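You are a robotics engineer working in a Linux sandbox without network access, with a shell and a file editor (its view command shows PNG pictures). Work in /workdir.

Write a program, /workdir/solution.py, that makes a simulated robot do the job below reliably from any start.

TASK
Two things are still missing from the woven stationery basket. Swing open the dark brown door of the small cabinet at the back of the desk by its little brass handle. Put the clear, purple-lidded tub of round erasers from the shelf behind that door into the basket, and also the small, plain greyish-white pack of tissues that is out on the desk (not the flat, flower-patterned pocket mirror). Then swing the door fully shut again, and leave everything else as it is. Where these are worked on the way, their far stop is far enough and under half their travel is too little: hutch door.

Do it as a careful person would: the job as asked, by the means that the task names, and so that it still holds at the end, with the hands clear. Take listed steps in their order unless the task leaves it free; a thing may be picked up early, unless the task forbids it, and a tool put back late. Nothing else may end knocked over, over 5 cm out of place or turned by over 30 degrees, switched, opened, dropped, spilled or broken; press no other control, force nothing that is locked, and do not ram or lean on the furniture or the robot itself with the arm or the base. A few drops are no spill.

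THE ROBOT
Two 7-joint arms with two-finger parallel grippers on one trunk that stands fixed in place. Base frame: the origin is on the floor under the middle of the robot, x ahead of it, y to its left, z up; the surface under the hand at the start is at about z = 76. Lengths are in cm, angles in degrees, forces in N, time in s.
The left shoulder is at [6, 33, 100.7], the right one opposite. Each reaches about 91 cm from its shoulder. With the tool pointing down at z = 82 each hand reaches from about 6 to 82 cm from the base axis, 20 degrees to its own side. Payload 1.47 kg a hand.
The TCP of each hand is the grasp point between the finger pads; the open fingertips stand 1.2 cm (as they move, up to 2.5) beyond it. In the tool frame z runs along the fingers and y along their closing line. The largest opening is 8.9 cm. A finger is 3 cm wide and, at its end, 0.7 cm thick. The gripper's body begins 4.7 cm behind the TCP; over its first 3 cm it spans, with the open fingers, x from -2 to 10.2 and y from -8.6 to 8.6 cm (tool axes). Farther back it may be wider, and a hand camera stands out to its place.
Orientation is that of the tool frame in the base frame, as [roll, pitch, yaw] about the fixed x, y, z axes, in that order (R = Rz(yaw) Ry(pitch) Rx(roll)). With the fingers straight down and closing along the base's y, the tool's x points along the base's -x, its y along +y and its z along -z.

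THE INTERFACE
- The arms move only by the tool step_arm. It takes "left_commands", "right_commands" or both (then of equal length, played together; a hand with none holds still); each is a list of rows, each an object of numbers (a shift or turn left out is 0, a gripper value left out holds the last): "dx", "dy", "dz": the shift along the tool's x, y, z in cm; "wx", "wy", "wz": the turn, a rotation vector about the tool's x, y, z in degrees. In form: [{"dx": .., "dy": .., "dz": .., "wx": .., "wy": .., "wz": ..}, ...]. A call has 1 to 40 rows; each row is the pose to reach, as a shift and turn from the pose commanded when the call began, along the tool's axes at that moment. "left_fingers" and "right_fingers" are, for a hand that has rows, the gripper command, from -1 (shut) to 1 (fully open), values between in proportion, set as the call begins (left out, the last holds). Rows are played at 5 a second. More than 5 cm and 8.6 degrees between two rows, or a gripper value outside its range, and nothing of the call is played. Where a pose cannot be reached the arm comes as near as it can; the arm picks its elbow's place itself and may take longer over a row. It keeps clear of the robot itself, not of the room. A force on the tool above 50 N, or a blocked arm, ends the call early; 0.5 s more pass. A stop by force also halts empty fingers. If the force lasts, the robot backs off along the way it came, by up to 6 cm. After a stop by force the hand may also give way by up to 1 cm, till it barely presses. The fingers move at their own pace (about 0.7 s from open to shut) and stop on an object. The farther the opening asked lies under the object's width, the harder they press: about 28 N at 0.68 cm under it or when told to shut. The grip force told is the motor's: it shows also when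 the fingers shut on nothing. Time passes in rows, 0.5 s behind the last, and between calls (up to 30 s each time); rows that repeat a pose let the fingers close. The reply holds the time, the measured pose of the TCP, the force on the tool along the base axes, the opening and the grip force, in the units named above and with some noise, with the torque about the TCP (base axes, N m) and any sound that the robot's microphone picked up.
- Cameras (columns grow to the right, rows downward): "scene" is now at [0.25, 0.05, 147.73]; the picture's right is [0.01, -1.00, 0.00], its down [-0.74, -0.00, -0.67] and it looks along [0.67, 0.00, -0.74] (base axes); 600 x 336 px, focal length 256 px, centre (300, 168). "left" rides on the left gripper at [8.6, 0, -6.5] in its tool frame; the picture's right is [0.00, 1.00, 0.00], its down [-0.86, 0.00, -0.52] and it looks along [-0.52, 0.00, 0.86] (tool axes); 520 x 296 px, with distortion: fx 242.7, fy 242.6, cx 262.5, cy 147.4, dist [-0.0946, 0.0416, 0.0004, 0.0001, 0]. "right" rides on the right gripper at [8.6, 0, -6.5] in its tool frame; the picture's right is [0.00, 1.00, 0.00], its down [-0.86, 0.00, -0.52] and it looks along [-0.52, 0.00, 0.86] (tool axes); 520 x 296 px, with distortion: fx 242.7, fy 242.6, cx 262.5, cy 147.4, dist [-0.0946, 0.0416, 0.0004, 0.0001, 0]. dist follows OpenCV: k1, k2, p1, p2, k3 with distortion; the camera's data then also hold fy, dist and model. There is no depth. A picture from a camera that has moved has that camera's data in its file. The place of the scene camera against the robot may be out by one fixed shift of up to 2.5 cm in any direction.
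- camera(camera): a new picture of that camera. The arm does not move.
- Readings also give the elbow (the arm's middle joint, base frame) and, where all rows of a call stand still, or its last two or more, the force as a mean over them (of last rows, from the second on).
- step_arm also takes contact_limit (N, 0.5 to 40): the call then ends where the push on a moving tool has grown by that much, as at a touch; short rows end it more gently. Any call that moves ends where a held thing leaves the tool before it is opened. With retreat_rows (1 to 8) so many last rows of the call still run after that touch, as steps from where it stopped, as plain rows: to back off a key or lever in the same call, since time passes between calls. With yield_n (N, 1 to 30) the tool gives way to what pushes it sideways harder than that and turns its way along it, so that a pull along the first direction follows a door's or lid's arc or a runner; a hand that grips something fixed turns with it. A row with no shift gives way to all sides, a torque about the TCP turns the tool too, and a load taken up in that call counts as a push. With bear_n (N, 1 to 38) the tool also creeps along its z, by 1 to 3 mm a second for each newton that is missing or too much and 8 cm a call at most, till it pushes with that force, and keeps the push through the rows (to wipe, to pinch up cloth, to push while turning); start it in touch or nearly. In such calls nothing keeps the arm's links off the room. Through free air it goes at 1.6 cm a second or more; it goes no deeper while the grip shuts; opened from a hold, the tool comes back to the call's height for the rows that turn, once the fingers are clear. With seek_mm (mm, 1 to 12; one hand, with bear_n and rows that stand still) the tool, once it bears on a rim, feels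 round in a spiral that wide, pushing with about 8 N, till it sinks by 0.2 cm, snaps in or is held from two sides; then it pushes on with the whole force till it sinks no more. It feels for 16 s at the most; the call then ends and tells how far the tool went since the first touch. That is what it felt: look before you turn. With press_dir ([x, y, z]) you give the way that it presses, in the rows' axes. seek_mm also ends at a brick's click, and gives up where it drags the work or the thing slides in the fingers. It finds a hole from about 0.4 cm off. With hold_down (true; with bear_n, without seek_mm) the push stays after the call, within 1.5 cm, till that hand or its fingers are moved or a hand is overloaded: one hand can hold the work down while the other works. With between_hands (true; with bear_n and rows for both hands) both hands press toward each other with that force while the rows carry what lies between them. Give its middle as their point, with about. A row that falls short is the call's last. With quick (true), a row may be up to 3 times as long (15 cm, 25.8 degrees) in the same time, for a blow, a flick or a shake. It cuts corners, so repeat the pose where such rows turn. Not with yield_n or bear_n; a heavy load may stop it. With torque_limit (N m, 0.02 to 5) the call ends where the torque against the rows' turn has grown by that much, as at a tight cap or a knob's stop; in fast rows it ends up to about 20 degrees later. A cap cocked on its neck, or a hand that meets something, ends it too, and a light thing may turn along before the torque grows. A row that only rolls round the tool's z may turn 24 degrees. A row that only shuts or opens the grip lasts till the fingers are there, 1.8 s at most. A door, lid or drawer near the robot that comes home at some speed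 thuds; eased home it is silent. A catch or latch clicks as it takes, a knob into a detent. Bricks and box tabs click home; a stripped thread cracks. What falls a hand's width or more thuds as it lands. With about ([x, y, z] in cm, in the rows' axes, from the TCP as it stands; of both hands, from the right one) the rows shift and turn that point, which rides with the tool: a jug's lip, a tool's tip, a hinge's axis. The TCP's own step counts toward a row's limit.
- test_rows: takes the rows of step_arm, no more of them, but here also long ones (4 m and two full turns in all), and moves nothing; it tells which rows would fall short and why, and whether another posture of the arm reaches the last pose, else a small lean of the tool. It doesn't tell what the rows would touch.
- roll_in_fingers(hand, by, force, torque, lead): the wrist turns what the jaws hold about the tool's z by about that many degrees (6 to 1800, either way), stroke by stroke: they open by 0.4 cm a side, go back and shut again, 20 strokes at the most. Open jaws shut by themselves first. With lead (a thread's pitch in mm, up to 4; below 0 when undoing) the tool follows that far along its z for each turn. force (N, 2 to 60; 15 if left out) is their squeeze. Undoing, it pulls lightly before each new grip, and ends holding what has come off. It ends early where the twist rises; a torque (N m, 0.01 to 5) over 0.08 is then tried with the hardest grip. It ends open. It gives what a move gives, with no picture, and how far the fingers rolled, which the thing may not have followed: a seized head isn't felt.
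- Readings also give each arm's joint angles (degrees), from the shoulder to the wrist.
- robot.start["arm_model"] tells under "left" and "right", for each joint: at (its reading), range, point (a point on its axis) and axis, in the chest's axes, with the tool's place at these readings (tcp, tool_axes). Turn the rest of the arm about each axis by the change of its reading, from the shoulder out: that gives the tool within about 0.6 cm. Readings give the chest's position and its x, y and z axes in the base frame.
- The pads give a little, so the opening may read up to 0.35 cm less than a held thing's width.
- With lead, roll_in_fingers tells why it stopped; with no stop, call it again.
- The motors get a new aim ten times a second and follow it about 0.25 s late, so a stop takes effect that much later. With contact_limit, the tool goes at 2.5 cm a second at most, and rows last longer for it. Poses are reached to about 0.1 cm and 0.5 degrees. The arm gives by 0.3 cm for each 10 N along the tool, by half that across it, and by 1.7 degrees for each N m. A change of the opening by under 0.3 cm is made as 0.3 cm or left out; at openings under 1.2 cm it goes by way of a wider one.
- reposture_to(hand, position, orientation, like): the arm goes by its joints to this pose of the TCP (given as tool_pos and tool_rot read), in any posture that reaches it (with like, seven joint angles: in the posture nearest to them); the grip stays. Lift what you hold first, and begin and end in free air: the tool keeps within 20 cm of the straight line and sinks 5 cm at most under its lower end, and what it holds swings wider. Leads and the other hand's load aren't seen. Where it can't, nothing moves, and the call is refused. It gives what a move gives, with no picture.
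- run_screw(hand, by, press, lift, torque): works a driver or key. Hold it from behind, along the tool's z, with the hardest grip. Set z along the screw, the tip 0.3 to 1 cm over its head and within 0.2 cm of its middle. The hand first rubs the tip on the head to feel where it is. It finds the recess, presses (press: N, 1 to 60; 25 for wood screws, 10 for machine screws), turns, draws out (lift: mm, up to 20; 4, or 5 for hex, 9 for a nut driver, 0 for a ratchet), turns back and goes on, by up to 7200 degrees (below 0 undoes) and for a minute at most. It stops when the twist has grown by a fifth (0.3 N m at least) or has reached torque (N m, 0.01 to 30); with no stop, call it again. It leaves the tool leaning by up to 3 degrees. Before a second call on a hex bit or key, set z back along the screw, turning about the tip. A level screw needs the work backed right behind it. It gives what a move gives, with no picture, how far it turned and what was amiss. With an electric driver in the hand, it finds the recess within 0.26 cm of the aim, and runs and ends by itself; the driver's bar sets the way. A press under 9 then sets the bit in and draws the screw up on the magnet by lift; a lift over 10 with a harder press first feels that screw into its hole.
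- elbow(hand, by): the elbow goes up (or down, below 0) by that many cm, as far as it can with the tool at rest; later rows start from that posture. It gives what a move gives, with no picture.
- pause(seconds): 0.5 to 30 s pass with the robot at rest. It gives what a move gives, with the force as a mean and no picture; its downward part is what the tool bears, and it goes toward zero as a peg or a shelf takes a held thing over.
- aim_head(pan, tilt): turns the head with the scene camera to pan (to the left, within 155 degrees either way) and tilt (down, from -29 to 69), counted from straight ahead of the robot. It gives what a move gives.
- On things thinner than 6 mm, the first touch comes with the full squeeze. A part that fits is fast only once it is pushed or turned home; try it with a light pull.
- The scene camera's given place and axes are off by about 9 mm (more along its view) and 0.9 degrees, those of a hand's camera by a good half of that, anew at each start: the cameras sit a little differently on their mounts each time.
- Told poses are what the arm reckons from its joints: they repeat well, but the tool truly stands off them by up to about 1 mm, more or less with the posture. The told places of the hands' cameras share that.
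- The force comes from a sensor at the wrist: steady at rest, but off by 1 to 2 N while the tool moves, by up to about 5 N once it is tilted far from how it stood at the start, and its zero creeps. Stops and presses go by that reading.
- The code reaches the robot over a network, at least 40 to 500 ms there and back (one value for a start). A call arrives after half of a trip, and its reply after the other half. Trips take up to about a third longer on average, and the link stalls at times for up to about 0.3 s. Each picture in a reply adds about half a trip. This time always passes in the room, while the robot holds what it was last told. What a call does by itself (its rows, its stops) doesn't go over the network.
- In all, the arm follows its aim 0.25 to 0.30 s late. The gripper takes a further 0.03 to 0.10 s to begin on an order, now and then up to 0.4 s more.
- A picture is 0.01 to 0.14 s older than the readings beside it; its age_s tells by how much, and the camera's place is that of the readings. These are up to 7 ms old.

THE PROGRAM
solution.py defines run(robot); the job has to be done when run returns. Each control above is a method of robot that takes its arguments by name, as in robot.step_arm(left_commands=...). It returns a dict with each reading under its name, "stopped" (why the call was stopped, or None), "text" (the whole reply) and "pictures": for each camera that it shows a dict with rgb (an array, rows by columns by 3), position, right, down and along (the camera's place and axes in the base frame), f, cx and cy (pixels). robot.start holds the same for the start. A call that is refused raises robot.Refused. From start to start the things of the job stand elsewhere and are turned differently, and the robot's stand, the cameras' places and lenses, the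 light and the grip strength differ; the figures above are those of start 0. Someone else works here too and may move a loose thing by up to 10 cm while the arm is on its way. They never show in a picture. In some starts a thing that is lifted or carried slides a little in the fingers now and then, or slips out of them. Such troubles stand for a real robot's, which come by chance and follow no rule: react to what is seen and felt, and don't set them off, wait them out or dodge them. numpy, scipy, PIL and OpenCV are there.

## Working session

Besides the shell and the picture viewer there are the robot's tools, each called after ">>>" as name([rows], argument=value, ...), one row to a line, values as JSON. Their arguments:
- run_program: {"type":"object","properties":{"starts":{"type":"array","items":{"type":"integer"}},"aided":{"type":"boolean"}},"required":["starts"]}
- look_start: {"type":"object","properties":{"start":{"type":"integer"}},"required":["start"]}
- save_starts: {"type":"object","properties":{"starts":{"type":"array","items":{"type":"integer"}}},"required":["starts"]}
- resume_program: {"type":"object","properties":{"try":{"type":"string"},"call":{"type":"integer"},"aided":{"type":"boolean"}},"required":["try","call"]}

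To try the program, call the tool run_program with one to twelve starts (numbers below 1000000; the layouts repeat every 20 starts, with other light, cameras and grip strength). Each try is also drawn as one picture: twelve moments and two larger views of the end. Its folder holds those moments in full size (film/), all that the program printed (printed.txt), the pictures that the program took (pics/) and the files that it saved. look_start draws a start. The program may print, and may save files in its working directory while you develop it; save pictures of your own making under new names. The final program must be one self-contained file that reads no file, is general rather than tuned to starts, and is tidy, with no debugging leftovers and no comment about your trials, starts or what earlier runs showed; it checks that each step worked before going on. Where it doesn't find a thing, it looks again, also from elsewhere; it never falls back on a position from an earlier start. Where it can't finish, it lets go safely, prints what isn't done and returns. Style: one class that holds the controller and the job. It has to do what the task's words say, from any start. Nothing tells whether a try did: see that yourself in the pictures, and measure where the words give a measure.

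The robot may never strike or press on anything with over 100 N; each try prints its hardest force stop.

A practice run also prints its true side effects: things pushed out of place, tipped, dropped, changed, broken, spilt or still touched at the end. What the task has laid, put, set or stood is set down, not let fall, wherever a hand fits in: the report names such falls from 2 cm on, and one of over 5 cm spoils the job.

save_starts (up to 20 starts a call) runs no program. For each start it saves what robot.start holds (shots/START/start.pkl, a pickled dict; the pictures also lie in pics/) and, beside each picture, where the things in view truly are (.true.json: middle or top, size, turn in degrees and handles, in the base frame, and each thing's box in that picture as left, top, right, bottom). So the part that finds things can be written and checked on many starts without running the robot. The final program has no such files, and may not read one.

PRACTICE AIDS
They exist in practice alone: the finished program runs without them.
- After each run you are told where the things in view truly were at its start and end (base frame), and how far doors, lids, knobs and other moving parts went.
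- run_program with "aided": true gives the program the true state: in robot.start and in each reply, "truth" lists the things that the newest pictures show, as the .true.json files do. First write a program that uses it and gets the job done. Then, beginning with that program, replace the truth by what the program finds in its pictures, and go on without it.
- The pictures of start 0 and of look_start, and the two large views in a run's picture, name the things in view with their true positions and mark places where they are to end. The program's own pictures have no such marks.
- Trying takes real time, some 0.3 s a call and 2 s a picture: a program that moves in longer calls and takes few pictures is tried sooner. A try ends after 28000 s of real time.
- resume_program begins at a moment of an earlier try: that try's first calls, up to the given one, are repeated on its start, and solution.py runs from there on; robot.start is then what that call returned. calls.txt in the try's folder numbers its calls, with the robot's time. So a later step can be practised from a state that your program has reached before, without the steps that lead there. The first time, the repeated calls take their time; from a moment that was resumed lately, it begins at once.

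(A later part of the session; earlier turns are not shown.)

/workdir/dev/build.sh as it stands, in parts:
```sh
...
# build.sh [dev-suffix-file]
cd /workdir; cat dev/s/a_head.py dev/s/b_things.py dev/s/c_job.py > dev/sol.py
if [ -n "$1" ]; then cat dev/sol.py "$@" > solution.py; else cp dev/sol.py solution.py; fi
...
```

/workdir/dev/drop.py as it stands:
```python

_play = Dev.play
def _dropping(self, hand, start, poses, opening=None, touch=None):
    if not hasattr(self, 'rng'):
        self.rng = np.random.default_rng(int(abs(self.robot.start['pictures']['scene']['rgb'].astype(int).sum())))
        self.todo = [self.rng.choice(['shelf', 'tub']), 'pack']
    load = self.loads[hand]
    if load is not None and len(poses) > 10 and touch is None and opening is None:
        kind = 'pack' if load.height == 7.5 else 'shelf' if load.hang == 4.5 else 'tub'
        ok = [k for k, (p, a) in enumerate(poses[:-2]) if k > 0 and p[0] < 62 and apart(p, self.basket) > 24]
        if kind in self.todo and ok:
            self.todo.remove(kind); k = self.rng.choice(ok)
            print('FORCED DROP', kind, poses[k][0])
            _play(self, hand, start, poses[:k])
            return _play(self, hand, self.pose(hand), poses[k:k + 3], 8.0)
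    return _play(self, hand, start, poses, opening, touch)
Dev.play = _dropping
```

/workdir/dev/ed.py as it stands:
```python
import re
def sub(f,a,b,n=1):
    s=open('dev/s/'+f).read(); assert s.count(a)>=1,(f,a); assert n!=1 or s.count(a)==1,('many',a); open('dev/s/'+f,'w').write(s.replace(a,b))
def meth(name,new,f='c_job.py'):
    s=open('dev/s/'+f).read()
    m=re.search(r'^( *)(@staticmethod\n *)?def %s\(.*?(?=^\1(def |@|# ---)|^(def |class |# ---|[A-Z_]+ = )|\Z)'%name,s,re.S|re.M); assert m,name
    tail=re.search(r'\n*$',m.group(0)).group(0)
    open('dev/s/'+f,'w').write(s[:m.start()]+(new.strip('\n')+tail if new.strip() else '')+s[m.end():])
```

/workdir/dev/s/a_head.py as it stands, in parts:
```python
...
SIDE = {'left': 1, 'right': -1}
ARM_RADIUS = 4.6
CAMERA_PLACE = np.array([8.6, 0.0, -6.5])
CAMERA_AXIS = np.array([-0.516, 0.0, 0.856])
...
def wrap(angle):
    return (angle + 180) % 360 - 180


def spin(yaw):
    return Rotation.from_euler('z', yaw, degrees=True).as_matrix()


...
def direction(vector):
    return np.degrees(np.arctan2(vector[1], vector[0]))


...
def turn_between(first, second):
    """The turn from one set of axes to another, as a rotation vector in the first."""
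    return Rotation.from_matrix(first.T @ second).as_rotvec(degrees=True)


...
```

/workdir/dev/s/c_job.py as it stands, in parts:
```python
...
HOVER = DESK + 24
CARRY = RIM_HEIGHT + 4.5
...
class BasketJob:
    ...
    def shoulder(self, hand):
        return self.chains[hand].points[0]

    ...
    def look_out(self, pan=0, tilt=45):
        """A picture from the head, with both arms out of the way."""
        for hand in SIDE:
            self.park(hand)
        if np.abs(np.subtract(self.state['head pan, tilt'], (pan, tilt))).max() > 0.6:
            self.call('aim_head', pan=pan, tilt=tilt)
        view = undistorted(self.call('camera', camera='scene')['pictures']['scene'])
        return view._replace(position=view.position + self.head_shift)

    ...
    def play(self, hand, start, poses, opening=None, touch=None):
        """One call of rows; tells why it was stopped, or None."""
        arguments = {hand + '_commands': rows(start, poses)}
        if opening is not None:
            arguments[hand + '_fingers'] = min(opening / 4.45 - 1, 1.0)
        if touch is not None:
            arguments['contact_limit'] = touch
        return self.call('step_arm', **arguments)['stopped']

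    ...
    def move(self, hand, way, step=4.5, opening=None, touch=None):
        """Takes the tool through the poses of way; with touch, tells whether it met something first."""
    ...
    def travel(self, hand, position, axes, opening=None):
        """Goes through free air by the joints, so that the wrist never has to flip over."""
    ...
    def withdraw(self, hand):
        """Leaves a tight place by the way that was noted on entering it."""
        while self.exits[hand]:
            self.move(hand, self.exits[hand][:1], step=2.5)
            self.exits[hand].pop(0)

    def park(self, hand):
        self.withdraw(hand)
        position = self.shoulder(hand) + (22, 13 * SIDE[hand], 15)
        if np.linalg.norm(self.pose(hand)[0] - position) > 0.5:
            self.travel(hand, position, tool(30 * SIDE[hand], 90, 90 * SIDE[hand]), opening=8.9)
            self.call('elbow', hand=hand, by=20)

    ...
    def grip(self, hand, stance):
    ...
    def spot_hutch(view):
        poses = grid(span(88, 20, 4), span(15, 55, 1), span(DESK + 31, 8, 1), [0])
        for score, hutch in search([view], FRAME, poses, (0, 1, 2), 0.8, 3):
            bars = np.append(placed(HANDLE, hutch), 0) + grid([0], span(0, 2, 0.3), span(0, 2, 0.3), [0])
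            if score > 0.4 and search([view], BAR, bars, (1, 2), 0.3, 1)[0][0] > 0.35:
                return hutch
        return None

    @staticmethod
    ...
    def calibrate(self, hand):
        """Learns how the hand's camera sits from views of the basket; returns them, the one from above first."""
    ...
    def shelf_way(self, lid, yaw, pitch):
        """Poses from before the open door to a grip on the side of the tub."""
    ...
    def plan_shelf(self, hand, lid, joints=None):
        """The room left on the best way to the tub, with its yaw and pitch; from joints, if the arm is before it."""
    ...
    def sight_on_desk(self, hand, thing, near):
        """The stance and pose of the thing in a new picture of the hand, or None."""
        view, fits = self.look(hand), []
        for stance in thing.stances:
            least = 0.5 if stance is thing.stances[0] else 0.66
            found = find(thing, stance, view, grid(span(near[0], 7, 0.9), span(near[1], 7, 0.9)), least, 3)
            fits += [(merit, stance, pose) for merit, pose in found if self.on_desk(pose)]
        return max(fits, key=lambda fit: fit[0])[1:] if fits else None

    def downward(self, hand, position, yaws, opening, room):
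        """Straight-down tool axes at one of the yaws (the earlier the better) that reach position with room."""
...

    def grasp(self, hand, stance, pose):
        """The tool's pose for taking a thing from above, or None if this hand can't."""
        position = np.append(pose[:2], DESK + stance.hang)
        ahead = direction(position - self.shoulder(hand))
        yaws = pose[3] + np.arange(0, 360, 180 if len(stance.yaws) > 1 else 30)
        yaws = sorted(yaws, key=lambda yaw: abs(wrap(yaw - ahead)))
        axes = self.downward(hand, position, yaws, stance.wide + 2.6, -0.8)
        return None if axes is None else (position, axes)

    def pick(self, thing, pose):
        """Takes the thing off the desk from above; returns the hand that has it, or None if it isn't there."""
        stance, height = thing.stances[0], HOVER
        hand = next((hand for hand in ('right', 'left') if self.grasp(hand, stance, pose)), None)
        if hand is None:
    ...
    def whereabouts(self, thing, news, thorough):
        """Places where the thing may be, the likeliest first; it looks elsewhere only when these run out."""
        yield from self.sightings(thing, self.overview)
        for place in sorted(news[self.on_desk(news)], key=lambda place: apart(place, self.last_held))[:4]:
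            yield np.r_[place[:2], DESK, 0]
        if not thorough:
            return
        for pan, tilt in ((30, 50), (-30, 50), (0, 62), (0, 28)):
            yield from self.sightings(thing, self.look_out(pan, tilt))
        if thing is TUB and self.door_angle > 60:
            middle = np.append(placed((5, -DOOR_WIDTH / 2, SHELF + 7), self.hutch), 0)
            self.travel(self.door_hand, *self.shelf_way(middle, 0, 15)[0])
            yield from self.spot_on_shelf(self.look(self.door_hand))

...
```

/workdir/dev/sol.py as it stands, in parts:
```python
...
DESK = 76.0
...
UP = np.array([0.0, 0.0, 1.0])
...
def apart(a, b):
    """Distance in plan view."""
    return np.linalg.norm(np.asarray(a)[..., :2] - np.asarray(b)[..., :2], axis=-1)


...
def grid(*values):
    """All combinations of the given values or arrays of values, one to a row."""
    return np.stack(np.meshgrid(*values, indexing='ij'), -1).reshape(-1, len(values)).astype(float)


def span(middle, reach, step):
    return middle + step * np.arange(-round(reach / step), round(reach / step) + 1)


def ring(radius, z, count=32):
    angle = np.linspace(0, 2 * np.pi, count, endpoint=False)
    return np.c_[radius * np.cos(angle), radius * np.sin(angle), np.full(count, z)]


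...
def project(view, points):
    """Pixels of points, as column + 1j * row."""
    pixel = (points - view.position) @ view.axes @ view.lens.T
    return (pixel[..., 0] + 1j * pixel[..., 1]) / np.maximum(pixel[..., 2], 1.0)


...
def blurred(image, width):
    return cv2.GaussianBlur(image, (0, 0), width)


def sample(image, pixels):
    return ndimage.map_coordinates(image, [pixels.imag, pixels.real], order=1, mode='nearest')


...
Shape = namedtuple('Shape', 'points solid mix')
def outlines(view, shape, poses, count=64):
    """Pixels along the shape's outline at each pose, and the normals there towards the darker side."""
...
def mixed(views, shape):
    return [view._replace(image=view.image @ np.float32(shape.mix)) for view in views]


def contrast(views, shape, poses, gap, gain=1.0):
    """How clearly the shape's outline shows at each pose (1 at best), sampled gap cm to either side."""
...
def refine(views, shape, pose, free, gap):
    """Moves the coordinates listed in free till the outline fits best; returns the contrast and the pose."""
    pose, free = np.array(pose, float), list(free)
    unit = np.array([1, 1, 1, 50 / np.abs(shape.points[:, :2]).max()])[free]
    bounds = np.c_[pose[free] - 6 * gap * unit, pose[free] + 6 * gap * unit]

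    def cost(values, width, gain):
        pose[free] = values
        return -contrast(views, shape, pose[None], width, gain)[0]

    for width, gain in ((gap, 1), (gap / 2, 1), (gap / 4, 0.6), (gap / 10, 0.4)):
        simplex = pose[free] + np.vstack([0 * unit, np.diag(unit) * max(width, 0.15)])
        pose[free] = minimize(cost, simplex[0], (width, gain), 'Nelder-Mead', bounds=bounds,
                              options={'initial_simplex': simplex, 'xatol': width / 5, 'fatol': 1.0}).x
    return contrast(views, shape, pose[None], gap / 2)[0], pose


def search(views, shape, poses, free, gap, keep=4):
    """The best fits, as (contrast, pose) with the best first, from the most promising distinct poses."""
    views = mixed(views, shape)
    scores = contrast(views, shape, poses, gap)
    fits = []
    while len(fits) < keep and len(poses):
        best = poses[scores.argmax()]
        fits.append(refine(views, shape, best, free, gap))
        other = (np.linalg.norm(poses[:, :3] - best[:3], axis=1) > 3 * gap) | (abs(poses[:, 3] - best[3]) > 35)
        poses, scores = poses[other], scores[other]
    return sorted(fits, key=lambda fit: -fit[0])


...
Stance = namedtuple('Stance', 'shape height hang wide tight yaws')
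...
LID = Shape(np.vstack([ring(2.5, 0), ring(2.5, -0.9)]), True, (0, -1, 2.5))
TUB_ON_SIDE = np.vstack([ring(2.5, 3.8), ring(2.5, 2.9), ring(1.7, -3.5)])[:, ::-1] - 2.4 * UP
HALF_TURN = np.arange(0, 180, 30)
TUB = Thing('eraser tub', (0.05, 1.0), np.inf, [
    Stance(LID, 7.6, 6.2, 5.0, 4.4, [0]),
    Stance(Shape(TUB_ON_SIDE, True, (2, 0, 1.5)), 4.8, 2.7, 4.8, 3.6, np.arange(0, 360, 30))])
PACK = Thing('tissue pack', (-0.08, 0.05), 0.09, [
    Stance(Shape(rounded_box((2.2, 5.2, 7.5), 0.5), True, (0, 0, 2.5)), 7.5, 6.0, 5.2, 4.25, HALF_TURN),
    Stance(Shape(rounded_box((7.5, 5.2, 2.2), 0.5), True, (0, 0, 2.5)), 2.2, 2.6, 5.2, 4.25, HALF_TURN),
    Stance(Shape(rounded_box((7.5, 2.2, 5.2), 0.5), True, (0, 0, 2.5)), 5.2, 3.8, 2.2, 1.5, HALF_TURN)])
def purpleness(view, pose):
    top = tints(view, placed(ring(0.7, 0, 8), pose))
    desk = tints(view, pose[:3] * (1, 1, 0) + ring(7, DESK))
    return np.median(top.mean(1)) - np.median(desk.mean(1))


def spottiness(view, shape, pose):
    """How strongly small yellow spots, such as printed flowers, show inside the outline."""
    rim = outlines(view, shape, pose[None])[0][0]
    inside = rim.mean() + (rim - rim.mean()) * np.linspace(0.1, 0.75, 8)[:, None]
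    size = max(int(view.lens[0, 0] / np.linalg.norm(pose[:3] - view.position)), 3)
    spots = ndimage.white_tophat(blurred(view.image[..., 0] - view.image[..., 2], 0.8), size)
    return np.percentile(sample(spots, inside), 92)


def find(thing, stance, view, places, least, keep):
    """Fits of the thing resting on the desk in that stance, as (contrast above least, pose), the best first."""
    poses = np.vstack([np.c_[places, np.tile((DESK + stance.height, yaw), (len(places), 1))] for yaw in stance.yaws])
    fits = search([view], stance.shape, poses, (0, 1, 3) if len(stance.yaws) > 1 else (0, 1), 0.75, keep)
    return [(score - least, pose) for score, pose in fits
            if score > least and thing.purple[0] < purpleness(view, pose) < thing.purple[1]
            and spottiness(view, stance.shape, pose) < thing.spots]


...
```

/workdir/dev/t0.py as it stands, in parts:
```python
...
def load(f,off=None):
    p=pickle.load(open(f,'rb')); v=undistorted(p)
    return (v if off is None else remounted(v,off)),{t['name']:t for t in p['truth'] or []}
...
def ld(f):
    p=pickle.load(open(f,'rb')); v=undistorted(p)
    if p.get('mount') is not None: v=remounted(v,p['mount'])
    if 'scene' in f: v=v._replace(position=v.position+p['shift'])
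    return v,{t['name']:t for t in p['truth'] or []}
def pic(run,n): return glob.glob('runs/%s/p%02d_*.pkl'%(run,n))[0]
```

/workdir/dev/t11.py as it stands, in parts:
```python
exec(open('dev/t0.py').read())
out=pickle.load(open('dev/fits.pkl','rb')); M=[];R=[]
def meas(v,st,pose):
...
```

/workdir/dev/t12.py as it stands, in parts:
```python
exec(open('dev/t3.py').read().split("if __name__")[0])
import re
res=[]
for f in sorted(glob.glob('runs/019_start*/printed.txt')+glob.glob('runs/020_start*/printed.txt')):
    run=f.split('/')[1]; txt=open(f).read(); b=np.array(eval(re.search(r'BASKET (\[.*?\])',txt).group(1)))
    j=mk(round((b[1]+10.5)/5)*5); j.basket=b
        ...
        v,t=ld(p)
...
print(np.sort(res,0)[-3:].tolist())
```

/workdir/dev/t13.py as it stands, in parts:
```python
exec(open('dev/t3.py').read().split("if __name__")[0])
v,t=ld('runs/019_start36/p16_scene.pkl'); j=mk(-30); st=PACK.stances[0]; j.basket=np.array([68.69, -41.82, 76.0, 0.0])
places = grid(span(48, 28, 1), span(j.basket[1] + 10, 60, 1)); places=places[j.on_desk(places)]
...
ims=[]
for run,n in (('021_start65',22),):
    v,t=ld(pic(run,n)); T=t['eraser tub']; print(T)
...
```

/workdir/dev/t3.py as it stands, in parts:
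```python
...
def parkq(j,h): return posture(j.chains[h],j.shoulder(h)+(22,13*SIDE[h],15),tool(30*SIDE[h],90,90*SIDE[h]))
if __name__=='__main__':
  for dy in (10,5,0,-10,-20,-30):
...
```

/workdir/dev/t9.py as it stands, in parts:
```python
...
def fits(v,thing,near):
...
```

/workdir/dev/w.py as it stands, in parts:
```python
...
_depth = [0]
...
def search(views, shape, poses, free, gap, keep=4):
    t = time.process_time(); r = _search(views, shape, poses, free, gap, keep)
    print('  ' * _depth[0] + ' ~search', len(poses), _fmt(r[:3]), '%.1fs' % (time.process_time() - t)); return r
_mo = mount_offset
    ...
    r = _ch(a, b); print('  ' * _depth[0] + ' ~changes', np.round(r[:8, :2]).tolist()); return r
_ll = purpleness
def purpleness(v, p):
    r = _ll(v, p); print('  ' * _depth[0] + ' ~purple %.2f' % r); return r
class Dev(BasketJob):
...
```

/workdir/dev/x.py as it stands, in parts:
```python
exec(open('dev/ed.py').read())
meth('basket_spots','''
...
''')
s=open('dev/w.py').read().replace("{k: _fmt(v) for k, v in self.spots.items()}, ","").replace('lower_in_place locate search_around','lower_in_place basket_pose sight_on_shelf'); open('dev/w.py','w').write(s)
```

View /workdir/dev/o.png

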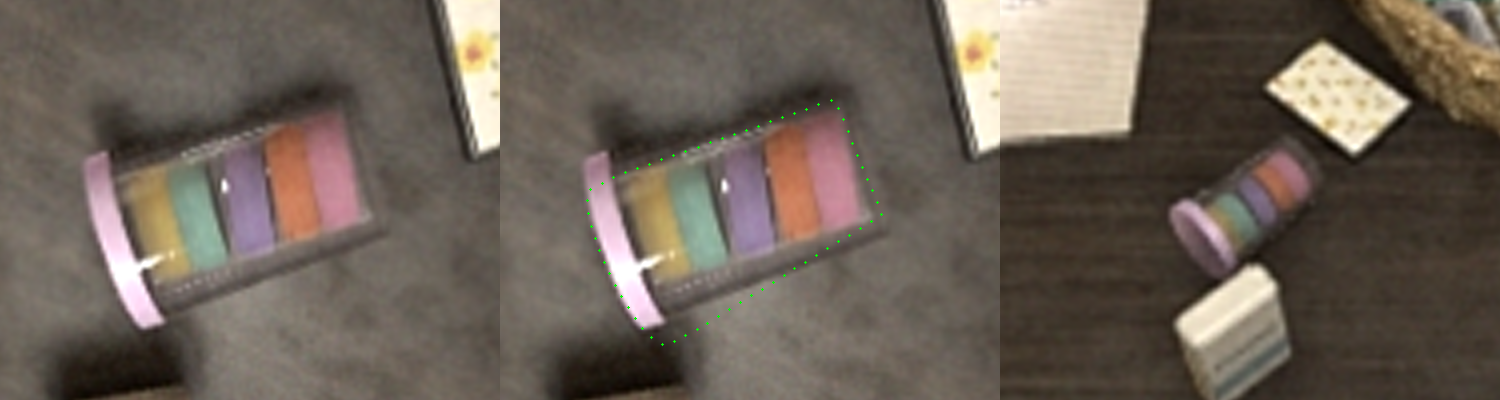

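```bash
cd /workdir; cat > dev/t14.py <<'EOF'
exec(open('dev/t3.py').read().split("if __name__")[0])
v,t=ld('runs/019_start36/p16_scene.pkl'); st=PACK.stances[0]; m=mixed([v],st.shape); shape=st.shape; gap=.75
pose=np.array([36.0, -17.82, 83.5, 150.0]); free=[0,1,3]
unit = np.array([1, 1, 1, 50 / np.abs(shape.points[:, :2]).max()])[free]
bounds = np.c_[pose[free] - 6 * gap * unit, pose[free] + 6 * gap * unit]
def cost(values, width, gain):
    pose[free] = values
    return -contrast(m, shape, pose[None], width, gain)[0]
for width, gain in ((gap, 1), (gap / 2, 1), (gap / 4, 0.6), (gap / 10, 0.4)):
    simplex = pose[free] + np.vstack([0 * unit, np.diag(unit) * max(width, 0.15)])
    r=minimize(cost, simplex[0], (width, gain), 'Nelder-Mead', bounds=bounds, options={'initial_simplex': simplex, 'xatol': width / 5, 'fatol': 1.0}); pose[free]=r.x
    print(pose,r.fun,r.nfev,contrast(m,shape,pose[None],gap/2), contrast(m,shape,np.array([[35.4,-18,83.5,142.3]]),width,gain))
v,t=ld(pic('021_start65',22))
for r in (1.45,1.6,1.8):
  for mix in ((2,0,1.5),(3,0,0),(2,1,1),(4,0,0)):
    sh=Shape(np.vstack([ring(r,3.55),ring(r,-3.55)])[:,::-1]-(4.8-1.8)*UP,True,mix)
    sc,p=search([v],sh,grid(span(44.5,7,.9),span(14.5,7,.9),[80.8],HALF_TURN),(0,1,3),.75,3)[0]; print(r,mix,round(sc,2),p,purpleness(v,p).round(2))
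EOF
python3 dev/t14.py
```

```text
[ 35.7 -17.7  83.5 159.6] -0.9237878322601318 77 [0.4] [0.9]
[ 35.8 -18.3  83.5 165.4] -0.6389720439910889 72 [0.6] [0.9]
[ 35.9 -18.3  83.5 165.4] -0.5433956384658813 53 [0.6] [0.9]
[ 35.9 -18.3  83.5 165.5] -0.47714757919311523 64 [0.6] [0.8]
1.45 (2, 0, 1.5) 0.6 [ 45.1  15.4  80.8 138. ] -0.09
1.45 (3, 0, 0) 0.61 [ 45.1  15.4  80.8 138. ] -0.09
1.45 (2, 1, 1) 0.62 [ 45.1  15.4  80.8 138. ] -0.09
1.45 (4, 0, 0) 0.66 [ 45.1  15.4  80.8 138. ] -0.09
1.6 (2, 0, 1.5) 0.8 [ 45.   15.2  80.8 137.7] -0.06
1.6 (3, 0, 0) 0.79 [ 45.   15.2  80.8 137.3] -0.05
1.6 (2, 1, 1) 0.84 [ 45.   15.2  80.8 137.7] -0.06
1.6 (4, 0, 0) 0.85 [ 44.9  15.2  80.8 137.3] -0.05
1.8 (2, 0, 1.5) 0.87 [ 44.9  15.1  80.8 139.7] -0.04
1.8 (3, 0, 0) 0.85 [ 44.9  15.1  80.8 139.6] -0.04
1.8 (2, 1, 1) 0.89 [ 44.9  15.1  80.8 139.7] -0.04
1.8 (4, 0, 0) 0.91 [ 44.9  15.1  80.8 139.7] -0.04
```

```bash
cd /workdir; python3 - <<'EOF'
exec(open('dev/ed.py').read())
meth('purpleness','','b_things.py')
meth('spottiness','''
def appearance(view, shape, pose):
    """How purple the inside of the outline is against the desk, and how strongly small yellow spots show in it."""
    rim = outlines(view, shape, pose[None])[0][0]
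    inside = rim.mean() + (rim - rim.mean()) * np.linspace(0.1, 0.75, 8)[:, None]
    purple = view.image @ np.float32([0.5, -1, 0.5])
    desk = project(view, pose[:3] * (1, 1, 0) + ring(7, DESK))
    size = max(int(view.lens[0, 0] / np.linalg.norm(pose[:3] - view.position)), 3)
    spots = ndimage.white_tophat(blurred(view.image[..., 0] - view.image[..., 2], 0.8), size)
    return (np.percentile(sample(purple, inside), 70) - np.median(sample(purple, desk)),
            np.percentile(sample(spots, inside), 92))
''','b_things.py')
sub('b_things.py',"""    return [(score - least, pose) for score, pose in fits
            if score > least and thing.purple[0] < purpleness(view, pose) < thing.purple[1]
            and spottiness(view, stance.shape, pose) < thing.spots]""","""    looks = [(score, pose, *appearance(view, stance.shape, pose)) for score, pose in fits if score > least]
    return [(score - least, pose) for score, pose, purple, spots in looks
            if thing.purple[0] < purple < thing.purple[1] and spots < thing.spots]""")
sub('b_things.py',"TUB_ON_SIDE = np.vstack([ring(2.5, 3.8), ring(2.5, 2.9), ring(1.7, -3.5)])[:, ::-1] - 2.4 * UP","ERASERS_ON_SIDE = np.vstack([ring(1.75, 3.4), ring(1.75, -3.4)])[:, ::-1] - 2.9 * UP")
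sub('b_things.py',"Stance(Shape(TUB_ON_SIDE, True, (2, 0, 1.5)), 4.8, 2.7, 4.8, 3.6, np.arange(0, 360, 30))","Stance(Shape(ERASERS_ON_SIDE, True, (2, 1, 1)), 4.8, 2.7, 4.8, 3.8, HALF_TURN)")
sub('a_head.py',"(abs(poses[:, 3] - best[3]) > 35)","(abs(poses[:, 3] - best[3]) > 20)")
sub('c_job.py',"span(near[1], 7, 0.9)), least, 3)","span(near[1], 7, 0.9)), least, 5)")
s=open('dev/w.py').read()
s=s.replace("""_ll = purpleness
def purpleness(v, p):
    r = _ll(v, p); print('  ' * _depth[0] + ' ~purple %.2f' % r); return r""","""_ll = appearance
def appearance(v, s, p):
    r = _ll(v, s, p); print('  ' * _depth[0] + ' ~purple spots %.2f %.2f' % r[::-1]); return r""").replace("r[:3]), '%.1fs'","r[:2]), '%.1fs'")
open('dev/w.py','w').write(s)
EOF
dev/build.sh dev/w.py; grep -n 'tints\|colours' dev/sol.py
cat > dev/t10.py <<'EOF'
exec(open('dev/t0.py').read())
import collections
out=pickle.load(open('dev/fits.pkl','rb')); S=collections.defaultdict(list)
for run,n,name,kind,fs,T in out:
    v,t=ld(pic(run,n)); thing=PACK if 'pack' in name else TUB
    for k,sc,pose in fs:
        st=thing.stances[k]; kk=kind
        if thing is TUB and k==1:
            near=T['centre'] if T else pose
            sc,pose=search([v],st.shape,grid(span(near[0],5,.9),span(near[1],5,.9),[80.8],HALF_TURN),(0,1,3),.75,2)[0]
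        if T:
            if apart(pose,T['centre'])<0.8 and abs(T['centre'][2]-DESK-st.height/2)<.6: kk='RIGHT'
            else: kk='wrongstance'
        if sc>.5: S[name,k,kk].append([sc,*appearance(v,st.shape,pose)])
for k in sorted(S):
    a=np.array(S[k]); print(k,len(a),'min',a.min(0),'max',a.max(0))
v,t=ld(pic('021_start65',22)); st=TUB.stances[1]
print([(s,p,appearance(v,st.shape,p)) for s,p in search([v],st.shape,grid(span(44,5,.9),span(14,5,.9),[80.8],HALF_TURN),(0,1,3),.75,2)])
EOF
python3 dev/t10.py
```

```text
232:def colours(view, points):
237:def tints(view, points):
239:    colour = colours(view, points)
302:# A solid shape is a convex cloud of points that stands out, in its mix of the three colours, against
712:        merits = [score * tints(view, placed(inside, pose)).std(0).mean() for score, pose in fits]
('eraser tub', 0, 'RIGHT') 56 min [0.74 0.08 0.  ] max [0.95 0.13 0.03]
('eraser tub', 0, 'basket') 7 min [ 0.52 -0.02  0.01] max [0.94 0.11 0.29]
('eraser tub', 0, 'mirror') 11 min [ 0.51 -0.03  0.17] max [ 0.56 -0.01  0.26]
('eraser tub', 1, 'basket') 18 min [ 0.51 -0.06  0.03] max [0.74 0.16 0.2 ]
('eraser tub', 1, 'card') 5 min [ 0.52 -0.01  0.  ] max [0.63 0.   0.01]
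('eraser tub', 1, 'mirror') 17 min [ 0.56 -0.04  0.11] max [0.98 0.09 0.26]
('eraser tub', 1, 'wrongstance') 21 min [0.51 0.11 0.  ] max [0.59 0.14 0.07]
('tissue pack', 0, 'RIGHT') 78 min [ 0.61 -0.03  0.01] max [0.98 0.03 0.05]
('tissue pack', 0, 'basket') 16 min [ 0.53 -0.06  0.01] max [0.75 0.11 0.14]
('tissue pack', 0, 'card') 2 min [ 0.57 -0.01  0.  ] max [ 0.58 -0.    0.  ]
('tissue pack', 0, 'mirror') 8 min [ 0.51 -0.05  0.07] max [ 0.76 -0.01  0.24]
('tissue pack', 0, 'none') 2 min [ 0.5  -0.02  0.02] max [0.51 0.01 0.06]
('tissue pack', 0, 'wrongstance') 1 min [0.54 0.   0.14] max [0.54 0.   0.14]
('tissue pack', 1, 'RIGHT') 1 min [ 0.94 -0.02  0.05] max [ 0.94 -0.02  0.05]
('tissue pack', 1, 'basket') 4 min [ 0.51 -0.    0.01] max [0.55 0.11 0.08]
('tissue pack', 1, 'card') 5 min [ 0.5  -0.01  0.  ] max [ 0.57 -0.    0.01]
('tissue pack', 1, 'mirror') 16 min [ 0.51 -0.04  0.1 ] max [0.75 0.08 0.22]
('tissue pack', 1, 'none') 1 min [ 0.89 -0.02  0.05] max [ 0.89 -0.02  0.05]
('tissue pack', 1, 'wrongstance') 30 min [ 0.51 -0.03  0.01] max [0.63 0.02 0.03]
('tissue pack', 2, 'basket') 21 min [ 0.51 -0.06  0.03] max [0.73 0.   0.27]
('tissue pack', 2, 'card') 3 min [ 0.52 -0.01  0.  ] max [0.57 0.   0.01]
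('tissue pack', 2, 'mirror') 16 min [ 0.55 -0.05  0.07] max [0.97 0.09 0.25]
('tissue pack', 2, 'none') 2 min [0.54 0.   0.02] max [0.56 0.   0.03]
('tissue pack', 2, 'wrongstance') 40 min [ 0.5  -0.03  0.01] max [0.63 0.02 0.09]
[(np.float64(0.7841153740882874), array([ 44.9 ,  15.24,  80.8 , 138.01]), (np.float32(0.10265219), np.float32(0.22017509))), (np.float64(0.5042575597763062), array([ 43.25,  16.7 ,  80.8 , 138.43]), (np.float32(0.013712899), np.float32(0.18139072)))]
```

```bash
cd /workdir; cat > dev/t15.py <<'EOF'
exec(open('dev/t0.py').read())
import collections
def ap(view, shape, pose):
    rim = outlines(view, shape, pose[None])[0][0]
    inside = rim.mean() + (rim - rim.mean()) * np.linspace(0.1, 0.75, 8)[:, None]
    purple = view.image @ np.float32([0.5, -1, 0.5]); p=sample(purple, inside); rg=sample(view.image@np.float32([1,-1,0]),inside)
    desk = project(view, pose[:3] * (1, 1, 0) + ring(7, DESK))
    return (*(np.percentile(p,(70,85,92)) - np.median(sample(purple, desk))), p.std(), rg.std())
out=pickle.load(open('dev/fits.pkl','rb')); S=collections.defaultdict(list)
for run,n,name,kind,fs,T in out:
    v,t=ld(pic(run,n)); thing=PACK if 'pack' in name else TUB
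    for k,sc,pose in fs:
        st=thing.stances[k]; kk=kind
        if T:
            if apart(pose,T['centre'])<0.8 and abs(T['centre'][2]-DESK-st.height/2)<.6: kk='RIGHT'
            else: continue
        elif thing is TUB and k==1:
            sc,pose=search([v],st.shape,grid(span(pose[0],3,.9),span(pose[1],3,.9),[80.8],HALF_TURN),(0,1,3),.75,2)[0]
        else: continue
        if sc>.6: S[name,k,kk].append([sc,*ap(v,st.shape,pose)])
for k in sorted(S):
    a=np.array(S[k]); print(k,len(a),'min',a.min(0),'max',a.max(0))
st=TUB.stances[1]
import re
L=open('runs/021_start65/printed.txt').read()
for n in [int(x) for x in re.findall(r'#pic (\d+) right',L) if int(x)>=21][:6]:
    v,t=ld(pic('021_start65',n))
    s,p=search([v],st.shape,grid(span(44,5,.9),span(14,5,.9),[80.8],HALF_TURN),(0,1,3),.75,2)[0]; print(n,round(s,2),p,np.array(ap(v,st.shape,p)))
EOF
python3 dev/t15.py
```

```text
('eraser tub', 0, 'RIGHT') 56 min [0.74 0.08 0.08 0.09 0.   0.  ] max [0.95 0.13 0.14 0.14 0.01 0.03]
('eraser tub', 1, 'basket') 7 min [ 0.61 -0.04 -0.03  0.    0.01  0.01] max [0.74 0.04 0.13 0.17 0.13 0.2 ]
('eraser tub', 1, 'card') 2 min [ 0.6  -0.01 -0.    0.    0.    0.  ] max [0.63 0.   0.01 0.01 0.01 0.02]
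('eraser tub', 1, 'mirror') 14 min [ 0.6  -0.04 -0.02 -0.02  0.02  0.03] max [ 0.98 -0.01 -0.   -0.    0.04  0.06]
('tissue pack', 0, 'RIGHT') 78 min [ 0.61 -0.03 -0.03 -0.03  0.    0.01] max [0.98 0.03 0.05 0.06 0.02 0.05]
('tissue pack', 1, 'RIGHT') 1 min [ 0.94 -0.02 -0.01 -0.01  0.02  0.08] max [ 0.94 -0.02 -0.01 -0.01  0.02  0.08]
22 0.78 [ 44.9   15.24  80.8  138.01] [0.1  0.16 0.17 0.12 0.17]
28 0.79 [ 44.86  15.22  80.8  138.47] [0.1  0.16 0.18 0.12 0.17]
29 0.85 [ 45.76  14.56  80.8  137.73] [0.12 0.15 0.16 0.07 0.13]
35 0.75 [ 44.88  15.24  80.8  138.  ] [0.11 0.16 0.18 0.12 0.17]
41 0.77 [ 44.87  15.25  80.8  137.94] [0.11 0.16 0.18 0.12 0.17]
47 0.73 [ 44.92  15.28  80.8  136.99] [0.1  0.16 0.18 0.12 0.17]
```

```bash
cd /workdir; python3 - <<'EOF'
exec(open('dev/ed.py').read())
sub('b_things.py','''def appearance(view''','''def holds_on(stance):
    """The ways to hold a thing in a stance, each with its turn against the thing: as given, or else crosswise."""
    points = stance.shape.points @ spin(90)
    width = np.ptp(points[:, 1])
    crosswise = stance._replace(shape=stance.shape._replace(points=points), wide=width, tight=width - 0.8)
    return [(stance, 0), (crosswise, 90)] if stance in PACK.stances else [(stance, 0)]


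def appearance(view'''.replace('stance in PACK.stances','any(stance is other for other in PACK.stances)'))
meth('grasp','''
    def grasp(self, hand, stance, pose):
        """The hold and the tool's pose for taking a thing from above, or None if this hand can't."""
        position = np.append(pose[:2], DESK + stance.hang)
        ahead = direction(self.pose(hand)[1][:, 0] if self.exits[hand] else position - self.shoulder(hand))
        for hold, turn in holds_on(stance):
            yaws = pose[3] + turn + np.arange(0, 360, 180 if len(stance.yaws) > 1 else 30)
            yaws = sorted(yaws, key=lambda yaw: abs(wrap(yaw - ahead)))
            axes = self.downward(hand, position, yaws, min(hold.wide + 2.6, OPEN), -0.8)
            if axes is not None:
                return hold, position, axes
        return None
''')
meth('pick','''
    def close_in(self, hand, thing, pose):
        """Looks from ever nearer till the hand hovers right over the thing; returns the grasp, or None."""
        stance = thing.stances[0]
        for looks in range(7):
            grasp = self.grasp(hand, stance, pose)
            if grasp is None:
                return None
            _, position, axes = grasp
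            turn = np.linalg.norm(turn_between(self.pose(hand)[1], axes))
            if looks > 1 and apart(position, self.pose(hand)[0]) < 1.5 and turn < 15:
                return grasp
            above = np.append(position[:2], HOVER), axes
            if turn > 20 or not self.exits[hand]:
                self.withdraw(hand)
                self.travel(hand, *above, opening=OPEN)
            self.exits[hand] = [above]
            if looks:
                self.move(hand, [(np.append(position[:2], DESK + max(stance.height, 7) + 5.5), axes)], step=3)
            stance, pose = self.sight_on_desk(hand, thing, pose) or (None, None)
            if pose is None:
                return None
        raise RuntimeError(f'the {thing.name} does not stay in its place')

    def pick(self, thing, pose):
        """Takes the thing off the desk from above; returns the hand that has it, or None if it isn't there."""
        hand = next((hand for hand in ('right', 'left') if self.grasp(hand, thing.stances[0], pose)), None)
        if hand is None:
            return None
        if hand not in self.mounts:
            self.calibrate(hand)
        grasp = self.close_in(hand, thing, pose)
        if grasp is None:
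            self.park(hand)
            return None
        hold, position, axes = grasp
        self.move(hand, [(np.append(position[:2], DESK + hold.height + 3.5), axes)], opening=hold.wide + 2.6)
        if self.move(hand, [(position, axes)], step=0.5, touch=5):
            raise RuntimeError(f'the fingers landed on something by the {thing.name}')
        self.grip(hand, hold)
        self.exits[hand] = [(position + CARRY * UP, axes)]
        self.move(hand, [(position + 2 * UP, axes)], step=1)
        self.withdraw(hand)
        return hand
''')
sub('c_job.py',"""            for hand in SIDE:
                self.park(hand)
            return None
        if hand == 'left'""","""            return None
        if hand == 'left'""")
sub('c_job.py',"self.travel(self.door_hand, *self.shelf_way(middle, 0, 15)[0])","self.travel(self.door_hand, *self.shelf_way(middle, *self.plan_shelf(self.door_hand, middle)[1:])[0])")
sub('c_job.py',"opening=8.9","opening=OPEN",0)
sub('c_job.py',"min(opening / 4.45 - 1, 1.0)","min(2 * opening / OPEN - 1, 1.0)")
sub('a_head.py',"ARM_RADIUS = 4.6\n","OPEN = 8.9\nARM_RADIUS = 4.6\n")
s=open('dev/drop.py').read()
s=s.replace("self.todo = [self.rng.choice(['shelf', 'tub']), 'pack']","self.todo = ['shelf', 'pack']")
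open('dev/drop.py','w').write(s)
EOF
dev/build.sh dev/w.py dev/drop.py; python3 dev/t12.py 2>&1 | tail -5; grep -n 'spottiness' dev/t12.py
```

```text
Traceback (most recent call last):
  File "/workdir/dev/t12.py", line 14, in <module>
    if there and ok and thing is PACK: res.append((spottiness(v,thing.stances[0].shape,r[0]),dt))
                                                   ^^^^^^^^^^
NameError: name 'spottiness' is not defined
14:            if there and ok and thing is PACK: res.append((spottiness(v,thing.stances[0].shape,r[0]),dt))
```

```bash
cd /workdir; sed -i 's/res.append((spottiness(v,thing.stances\[0\].shape,r\[0\]),dt))/res.append((*appearance(v,thing.stances[0].shape,r[0]),dt))/; s/^print(np.sort(res,0).*/print(np.min(res,0).tolist(),np.max(res,0).tolist())/' dev/t12.py; python3 dev/t12.py
```

```text
[-0.02606205642223358, 0.0013778783613815904, 0.9611001014709473] [0.0030471179634332657, 0.03374199941754341, 1.1245641708374023]
```

>>> run_program(starts=[60,62,65,66,67,76], aided=true)

```text
start 60: the program ran to its end; ended at 372 s after 184 calls; force stops 0; side effects: eraser tub was dropped, not set down; eraser tub was let fall 19 cm into its place; picture: runs/022_start60/film.png
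truly, at the start (base frame, cm): hutch door middle [89.6, 21.0, 104.5], turned to 0.0 degrees (shut 0.0, open 100.0); woven basket middle [68.3, -10.6, 80.9], turned -90.0 degrees; mini tissue pack middle [35.7, 10.6, 79.7], turned -75.0 degrees
truly, at the end (base frame, cm): hutch door middle [89.6, 21.0, 104.5], turned to 0.0 degrees (shut 0.0, open 100.0); eraser tub middle [44.4, 9.1, 78.3], turned -126.0 degrees; woven basket middle [68.3, -10.6, 80.9], turned -90.0 degrees; mini tissue pack middle [68.0, -17.6, 79.2], turned 90.0 degrees
truly, parts that move: hutch door turns from 0 (shut) to 100 (open) degrees: 0 at the start, 0 to 98.9 on the way, 0 at the end; tomato gift tag turns from -40 (shut) to 40 (open) degrees: -0 at the start, -0 to -0 on the way, -0 at the end; tie-dye memo pad cover turns from 0 (shut) to 190 (open) degrees: -0 at the start, -0 to -0 on the way, -0 at the end; biscuit clip lever turns from 0 (shut) to 16 (open) degrees: -0 at the start, -0 to -0 on the way, -0 at the end; lemon print bag clip lever turns from 0 (shut) to 20 (open) degrees: -0 at the start, -0 to -0 on the way, -0 at the end; grey floral bag clip lever turns from 0 (shut) to 20 (open) degrees: -0 at the start, -0 to -0 on the way, -0 at the end; correction tape supply reel turns from 0 (shut) to 360 (open) degrees: -0 at the start, -0 to -0 on the way, -0 at the end; blue pocket notebook cover turns from 0 (shut) to 175 (open) degrees: -0 at the start, -0 to -0 on the way, -0 at the end

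start 62: the program ran to its end; ended at 432 s after 191 calls; force stops 0; side effects: none; picture: runs/022_start62/film.png
truly, at the start (base frame, cm): hutch door middle [89.6, 11.0, 104.5], turned to 0.0 degrees (shut 0.0, open 100.0); woven basket middle [68.3, -20.6, 80.9], turned -90.0 degrees; mini tissue pack middle [35.1, -0.5, 79.7], turned -116.0 degrees
truly, at the end (base frame, cm): hutch door middle [89.6, 11.0, 104.5], turned to 0.0 degrees (shut 0.0, open 100.0); eraser tub middle [61.5, -32.0, 80.5], turned 150.0 degrees; woven basket middle [68.3, -20.6, 80.9], turned -90.0 degrees; mini tissue pack middle [68.3, -27.6, 79.2], turned -100.0 degrees
truly, parts that move: hutch door turns from 0 (shut) to 100 (open) degrees: 0 at the start, 0 to 98.6 on the way, 0 at the end; tomato gift tag turns from -40 (shut) to 40 (open) degrees: -0 at the start, -0 to -0 on the way, -0 at the end; lemon print bag clip lever turns from 0 (shut) to 20 (open) degrees: -0 at the start, -0 to -0 on the way, -0 at the end; biscuit clip lever turns from 0 (shut) to 16 (open) degrees: -0 at the start, -0 to -0 on the way, -0 at the end; grey floral bag clip lever turns from 0 (shut) to 20 (open) degrees: -0 at the start, -0 to -0 on the way, -0 at the end; correction tape supply reel turns from 0 (shut) to 360 (open) degrees: -0 at the start, -0 to -0 on the way, 0 at the end; blue pocket notebook cover turns from 0 (shut) to 175 (open) degrees: -0 at the start, -0 to -0 on the way, -0 at the end; rainbow pocket notebook cover turns from 0 (shut) to 175 (open) degrees: -0 at the start, -0 to -0 on the way, -0 at the end

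start 65: the program ran to its end; ended at 423 s after 182 calls; force stops 0; side effects: none; picture: runs/022_start65/film.png
truly, at the start (base frame, cm): hutch door middle [89.6, 26.0, 104.5], turned to 0.0 degrees (shut 0.0, open 100.0); woven basket middle [68.3, -5.6, 80.9], turned -90.0 degrees; mini tissue pack middle [36.2, 14.0, 79.7], turned -48.0 degrees; lemon print bag clip lever middle [57.7, -1.8, 78.1], turned to -0.0 degrees (shut 0.0, open 20.0); long marker cap middle [57.1, -11.8, 77.5], turned 83.0 degrees; grey floral bag clip lever middle [57.0, 1.8, 78.1], turned to -0.0 degrees (shut 0.0, open 20.0)
truly, at the end (base frame, cm): hutch door middle [89.6, 26.0, 104.5], turned to -0.0 degrees (shut 0.0, open 100.0); eraser tub middle [62.0, -16.6, 80.5], turned 121.0 degrees; woven basket middle [68.3, -5.6, 80.9], turned -90.0 degrees; mini tissue pack middle [68.6, -12.8, 79.2], turned 90.0 degrees
truly, parts that move: hutch door turns from 0 (shut) to 100 (open) degrees: 0 at the start, 0 to 98.8 on the way, -0 at the end; lemon print bag clip lever turns from 0 (shut) to 20 (open) degrees: -0 at the start, -0 to -0 on the way, -0 at the end; grey floral bag clip lever turns from 0 (shut) to 20 (open) degrees: -0 at the start, -0 to -0 on the way, -0 at the end; tomato gift tag turns from -40 (shut) to 40 (open) degrees: -0 at the start, -0 to -0 on the way, -0 at the end; biscuit clip lever turns from 0 (shut) to 16 (open) degrees: -0 at the start, -0 to -0 on the way, -0 at the end; correction tape supply reel turns from 0 (shut) to 360 (open) degrees: -0 at the start, -0 to -0 on the way, -0 at the end; blue pocket notebook cover turns from 0 (shut) to 175 (open) degrees: -0 at the start, -0 to -0 on the way, -0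 at the end; rainbow pocket notebook cover turns from 0 (shut) to 175 (open) degrees: -0 at the start, -0 to -0 on the way, -0 at the end

start 66: the program ran to its end; ended at 784 s after 348 calls; force stops 0; side effects: none; picture: runs/022_start66/film.png
truly, at the start (base frame, cm): hutch door middle [89.6, 21.1, 104.5], turned to 0.0 degrees (shut 0.0, open 100.0); woven basket middle [68.3, -10.5, 80.9], turned -90.0 degrees; mini tissue pack middle [34.5, 11.4, 79.7], turned 40.0 degrees
truly, at the end (base frame, cm): hutch door middle [89.6, 21.1, 104.5], turned to 0.0 degrees (shut 0.0, open 100.0); eraser tub middle [45.9, -0.9, 78.3], turned -51.0 degrees; woven basket middle [68.3, -10.5, 80.9], turned -90.0 degrees; mini tissue pack middle [53.2, 19.3, 77.9], turned 120.0 degrees
truly, parts that move: hutch door turns from 0 (shut) to 100 (open) degrees: 0 at the start, 0 to 98.9 on the way, 0 at the end; tomato gift tag turns from -40 (shut) to 40 (open) degrees: -0 at the start, -0 to -0 on the way, -0 at the end; lemon print bag clip lever turns from 0 (shut) to 20 (open) degrees: -0 at the start, -0 to -0 on the way, -0 at the end; biscuit clip lever turns from 0 (shut) to 16 (open) degrees: -0 at the start, -0 to -0 on the way, -0 at the end; grey floral bag clip lever turns from 0 (shut) to 20 (open) degrees: -0 at the start, -0 to -0 on the way, -0 at the end; correction tape supply reel turns from 0 (shut) to 360 (open) degrees: -0 at the start, -0 to -0 on the way, -0 at the end; blue pocket notebook cover turns from 0 (shut) to 175 (open) degrees: -0 at the start, -0 to -0 on the way, -0 at the end; rainbow pocket notebook cover turns from 0 (shut) to 175 (open) degrees: -0 at the start, -0 to -0 on the way, -0 at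 the end

start 67: the program ran to its end; ended at 678 s after 350 calls; force stops 0; side effects: none; picture: runs/022_start67/film.png
truly, at the start (base frame, cm): hutch door middle [89.6, 21.1, 104.5], turned to 0.0 degrees (shut 0.0, open 100.0); woven basket middle [68.3, -10.5, 80.9], turned -90.0 degrees; mini tissue pack middle [31.0, 9.3, 79.7], turned -107.0 degrees
truly, at the end (base frame, cm): hutch door middle [89.6, 21.1, 104.5], turned to 0.0 degrees (shut 0.0, open 100.0); eraser tub middle [68.2, -16.8, 80.2], turned 92.0 degrees; woven basket middle [68.3, -10.5, 80.9], turned -90.0 degrees; mini tissue pack middle [48.9, 26.9, 77.8], turned 171.0 degrees
truly, parts that move: hutch door turns from 0 (shut) to 100 (open) degrees: 0 at the start, 0 to 100 on the way, 0 at the end; tomato gift tag turns from -40 (shut) to 40 (open) degrees: -0 at the start, -0 to -0 on the way, -0 at the end; tie-dye memo pad cover turns from 0 (shut) to 190 (open) degrees: -0 at the start, -0 to -0 on the way, -0 at the end; biscuit clip lever turns from 0 (shut) to 16 (open) degrees: -0 at the start, -0 to -0 on the way, -0 at the end; lemon print bag clip lever turns from 0 (shut) to 20 (open) degrees: -0 at the start, -0 to -0 on the way, -0 at the end; grey floral bag clip lever turns from 0 (shut) to 20 (open) degrees: -0 at the start, -0 to -0 on the way, -0 at the end; correction tape supply reel turns from 0 (shut) to 360 (open) degrees: -0 at the start, -0 to -0 on the way, -0 at the end; blue pocket notebook cover turns from 0 (shut) to 175 (open) degrees: -0 at the start, -0 to -0 on the way, -0 at the end

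start 76: the program ran to its end; ended at 323 s after 162 calls; force stops 0; side effects: none; picture: runs/022_start76/film.png
truly, at the start (base frame, cm): hutch door middle [89.6, -9.0, 104.5], turned to 0.0 degrees (shut 0.0, open 100.0); woven basket middle [68.3, -40.6, 80.9], turned -90.0 degrees; mini tissue pack middle [34.7, -18.7, 79.7], turned -128.0 degrees
truly, at the end (base frame, cm): hutch door middle [89.6, -9.0, 104.5], turned to 0.0 degrees (shut 0.0, open 100.0); eraser tub middle [34.4, -39.0, 78.3], turned -93.0 degrees; woven basket middle [68.3, -40.6, 80.9], turned -90.0 degrees; mini tissue pack middle [68.9, -49.4, 79.1], turned 90.0 degrees; eraser tub lid middle [30.6, -39.2, 78.5], turned -93.0 degrees; round yellow eraser middle [31.9, -39.1, 78.0], turned -93.0 degrees; round teal eraser middle [33.2, -39.0, 78.0], turned -90.0 degrees; round purple eraser middle [34.4, -39.0, 78.0], turned -92.0 degrees; round orange eraser middle [35.7, -39.0, 77.9], turned -93.0 degrees; round pink eraser middle [36.9, -39.0, 77.9], turned -92.0 degrees
truly, parts that move: hutch door turns from 0 (shut) to 100 (open) degrees: 0 at the start, 0 to 86.6 on the way, 0 at the end; lemon print bag clip lever turns from 0 (shut) to 20 (open) degrees: -0 at the start, -0 to -0 on the way, -0 at the end; tomato gift tag turns from -40 (shut) to 40 (open) degrees: -0 at the start, -0 to -0 on the way, -0 at the end; correction tape supply reel turns from 0 (shut) to 360 (open) degrees: -0 at the start, -0 to -0 on the way, -0 at the end; biscuit clip lever turns from 0 (shut) to 16 (open) degrees: -0 at the start, -0 to -0 on the way, -0 at the end; grey floral bag clip lever turns from 0 (shut) to 20 (open) degrees: -0 at the start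, -0 to -0 on the way, -0 at the end; blue pocket notebook cover turns from 0 (shut) to 175 (open) degrees: -0 at the start, -0 to -0 on the way, -0 at the end; rainbow pocket notebook cover turns from 0 (shut) to 175 (open) degrees: -0 at the start, -0 to -0 on the way, -0 at the end
```

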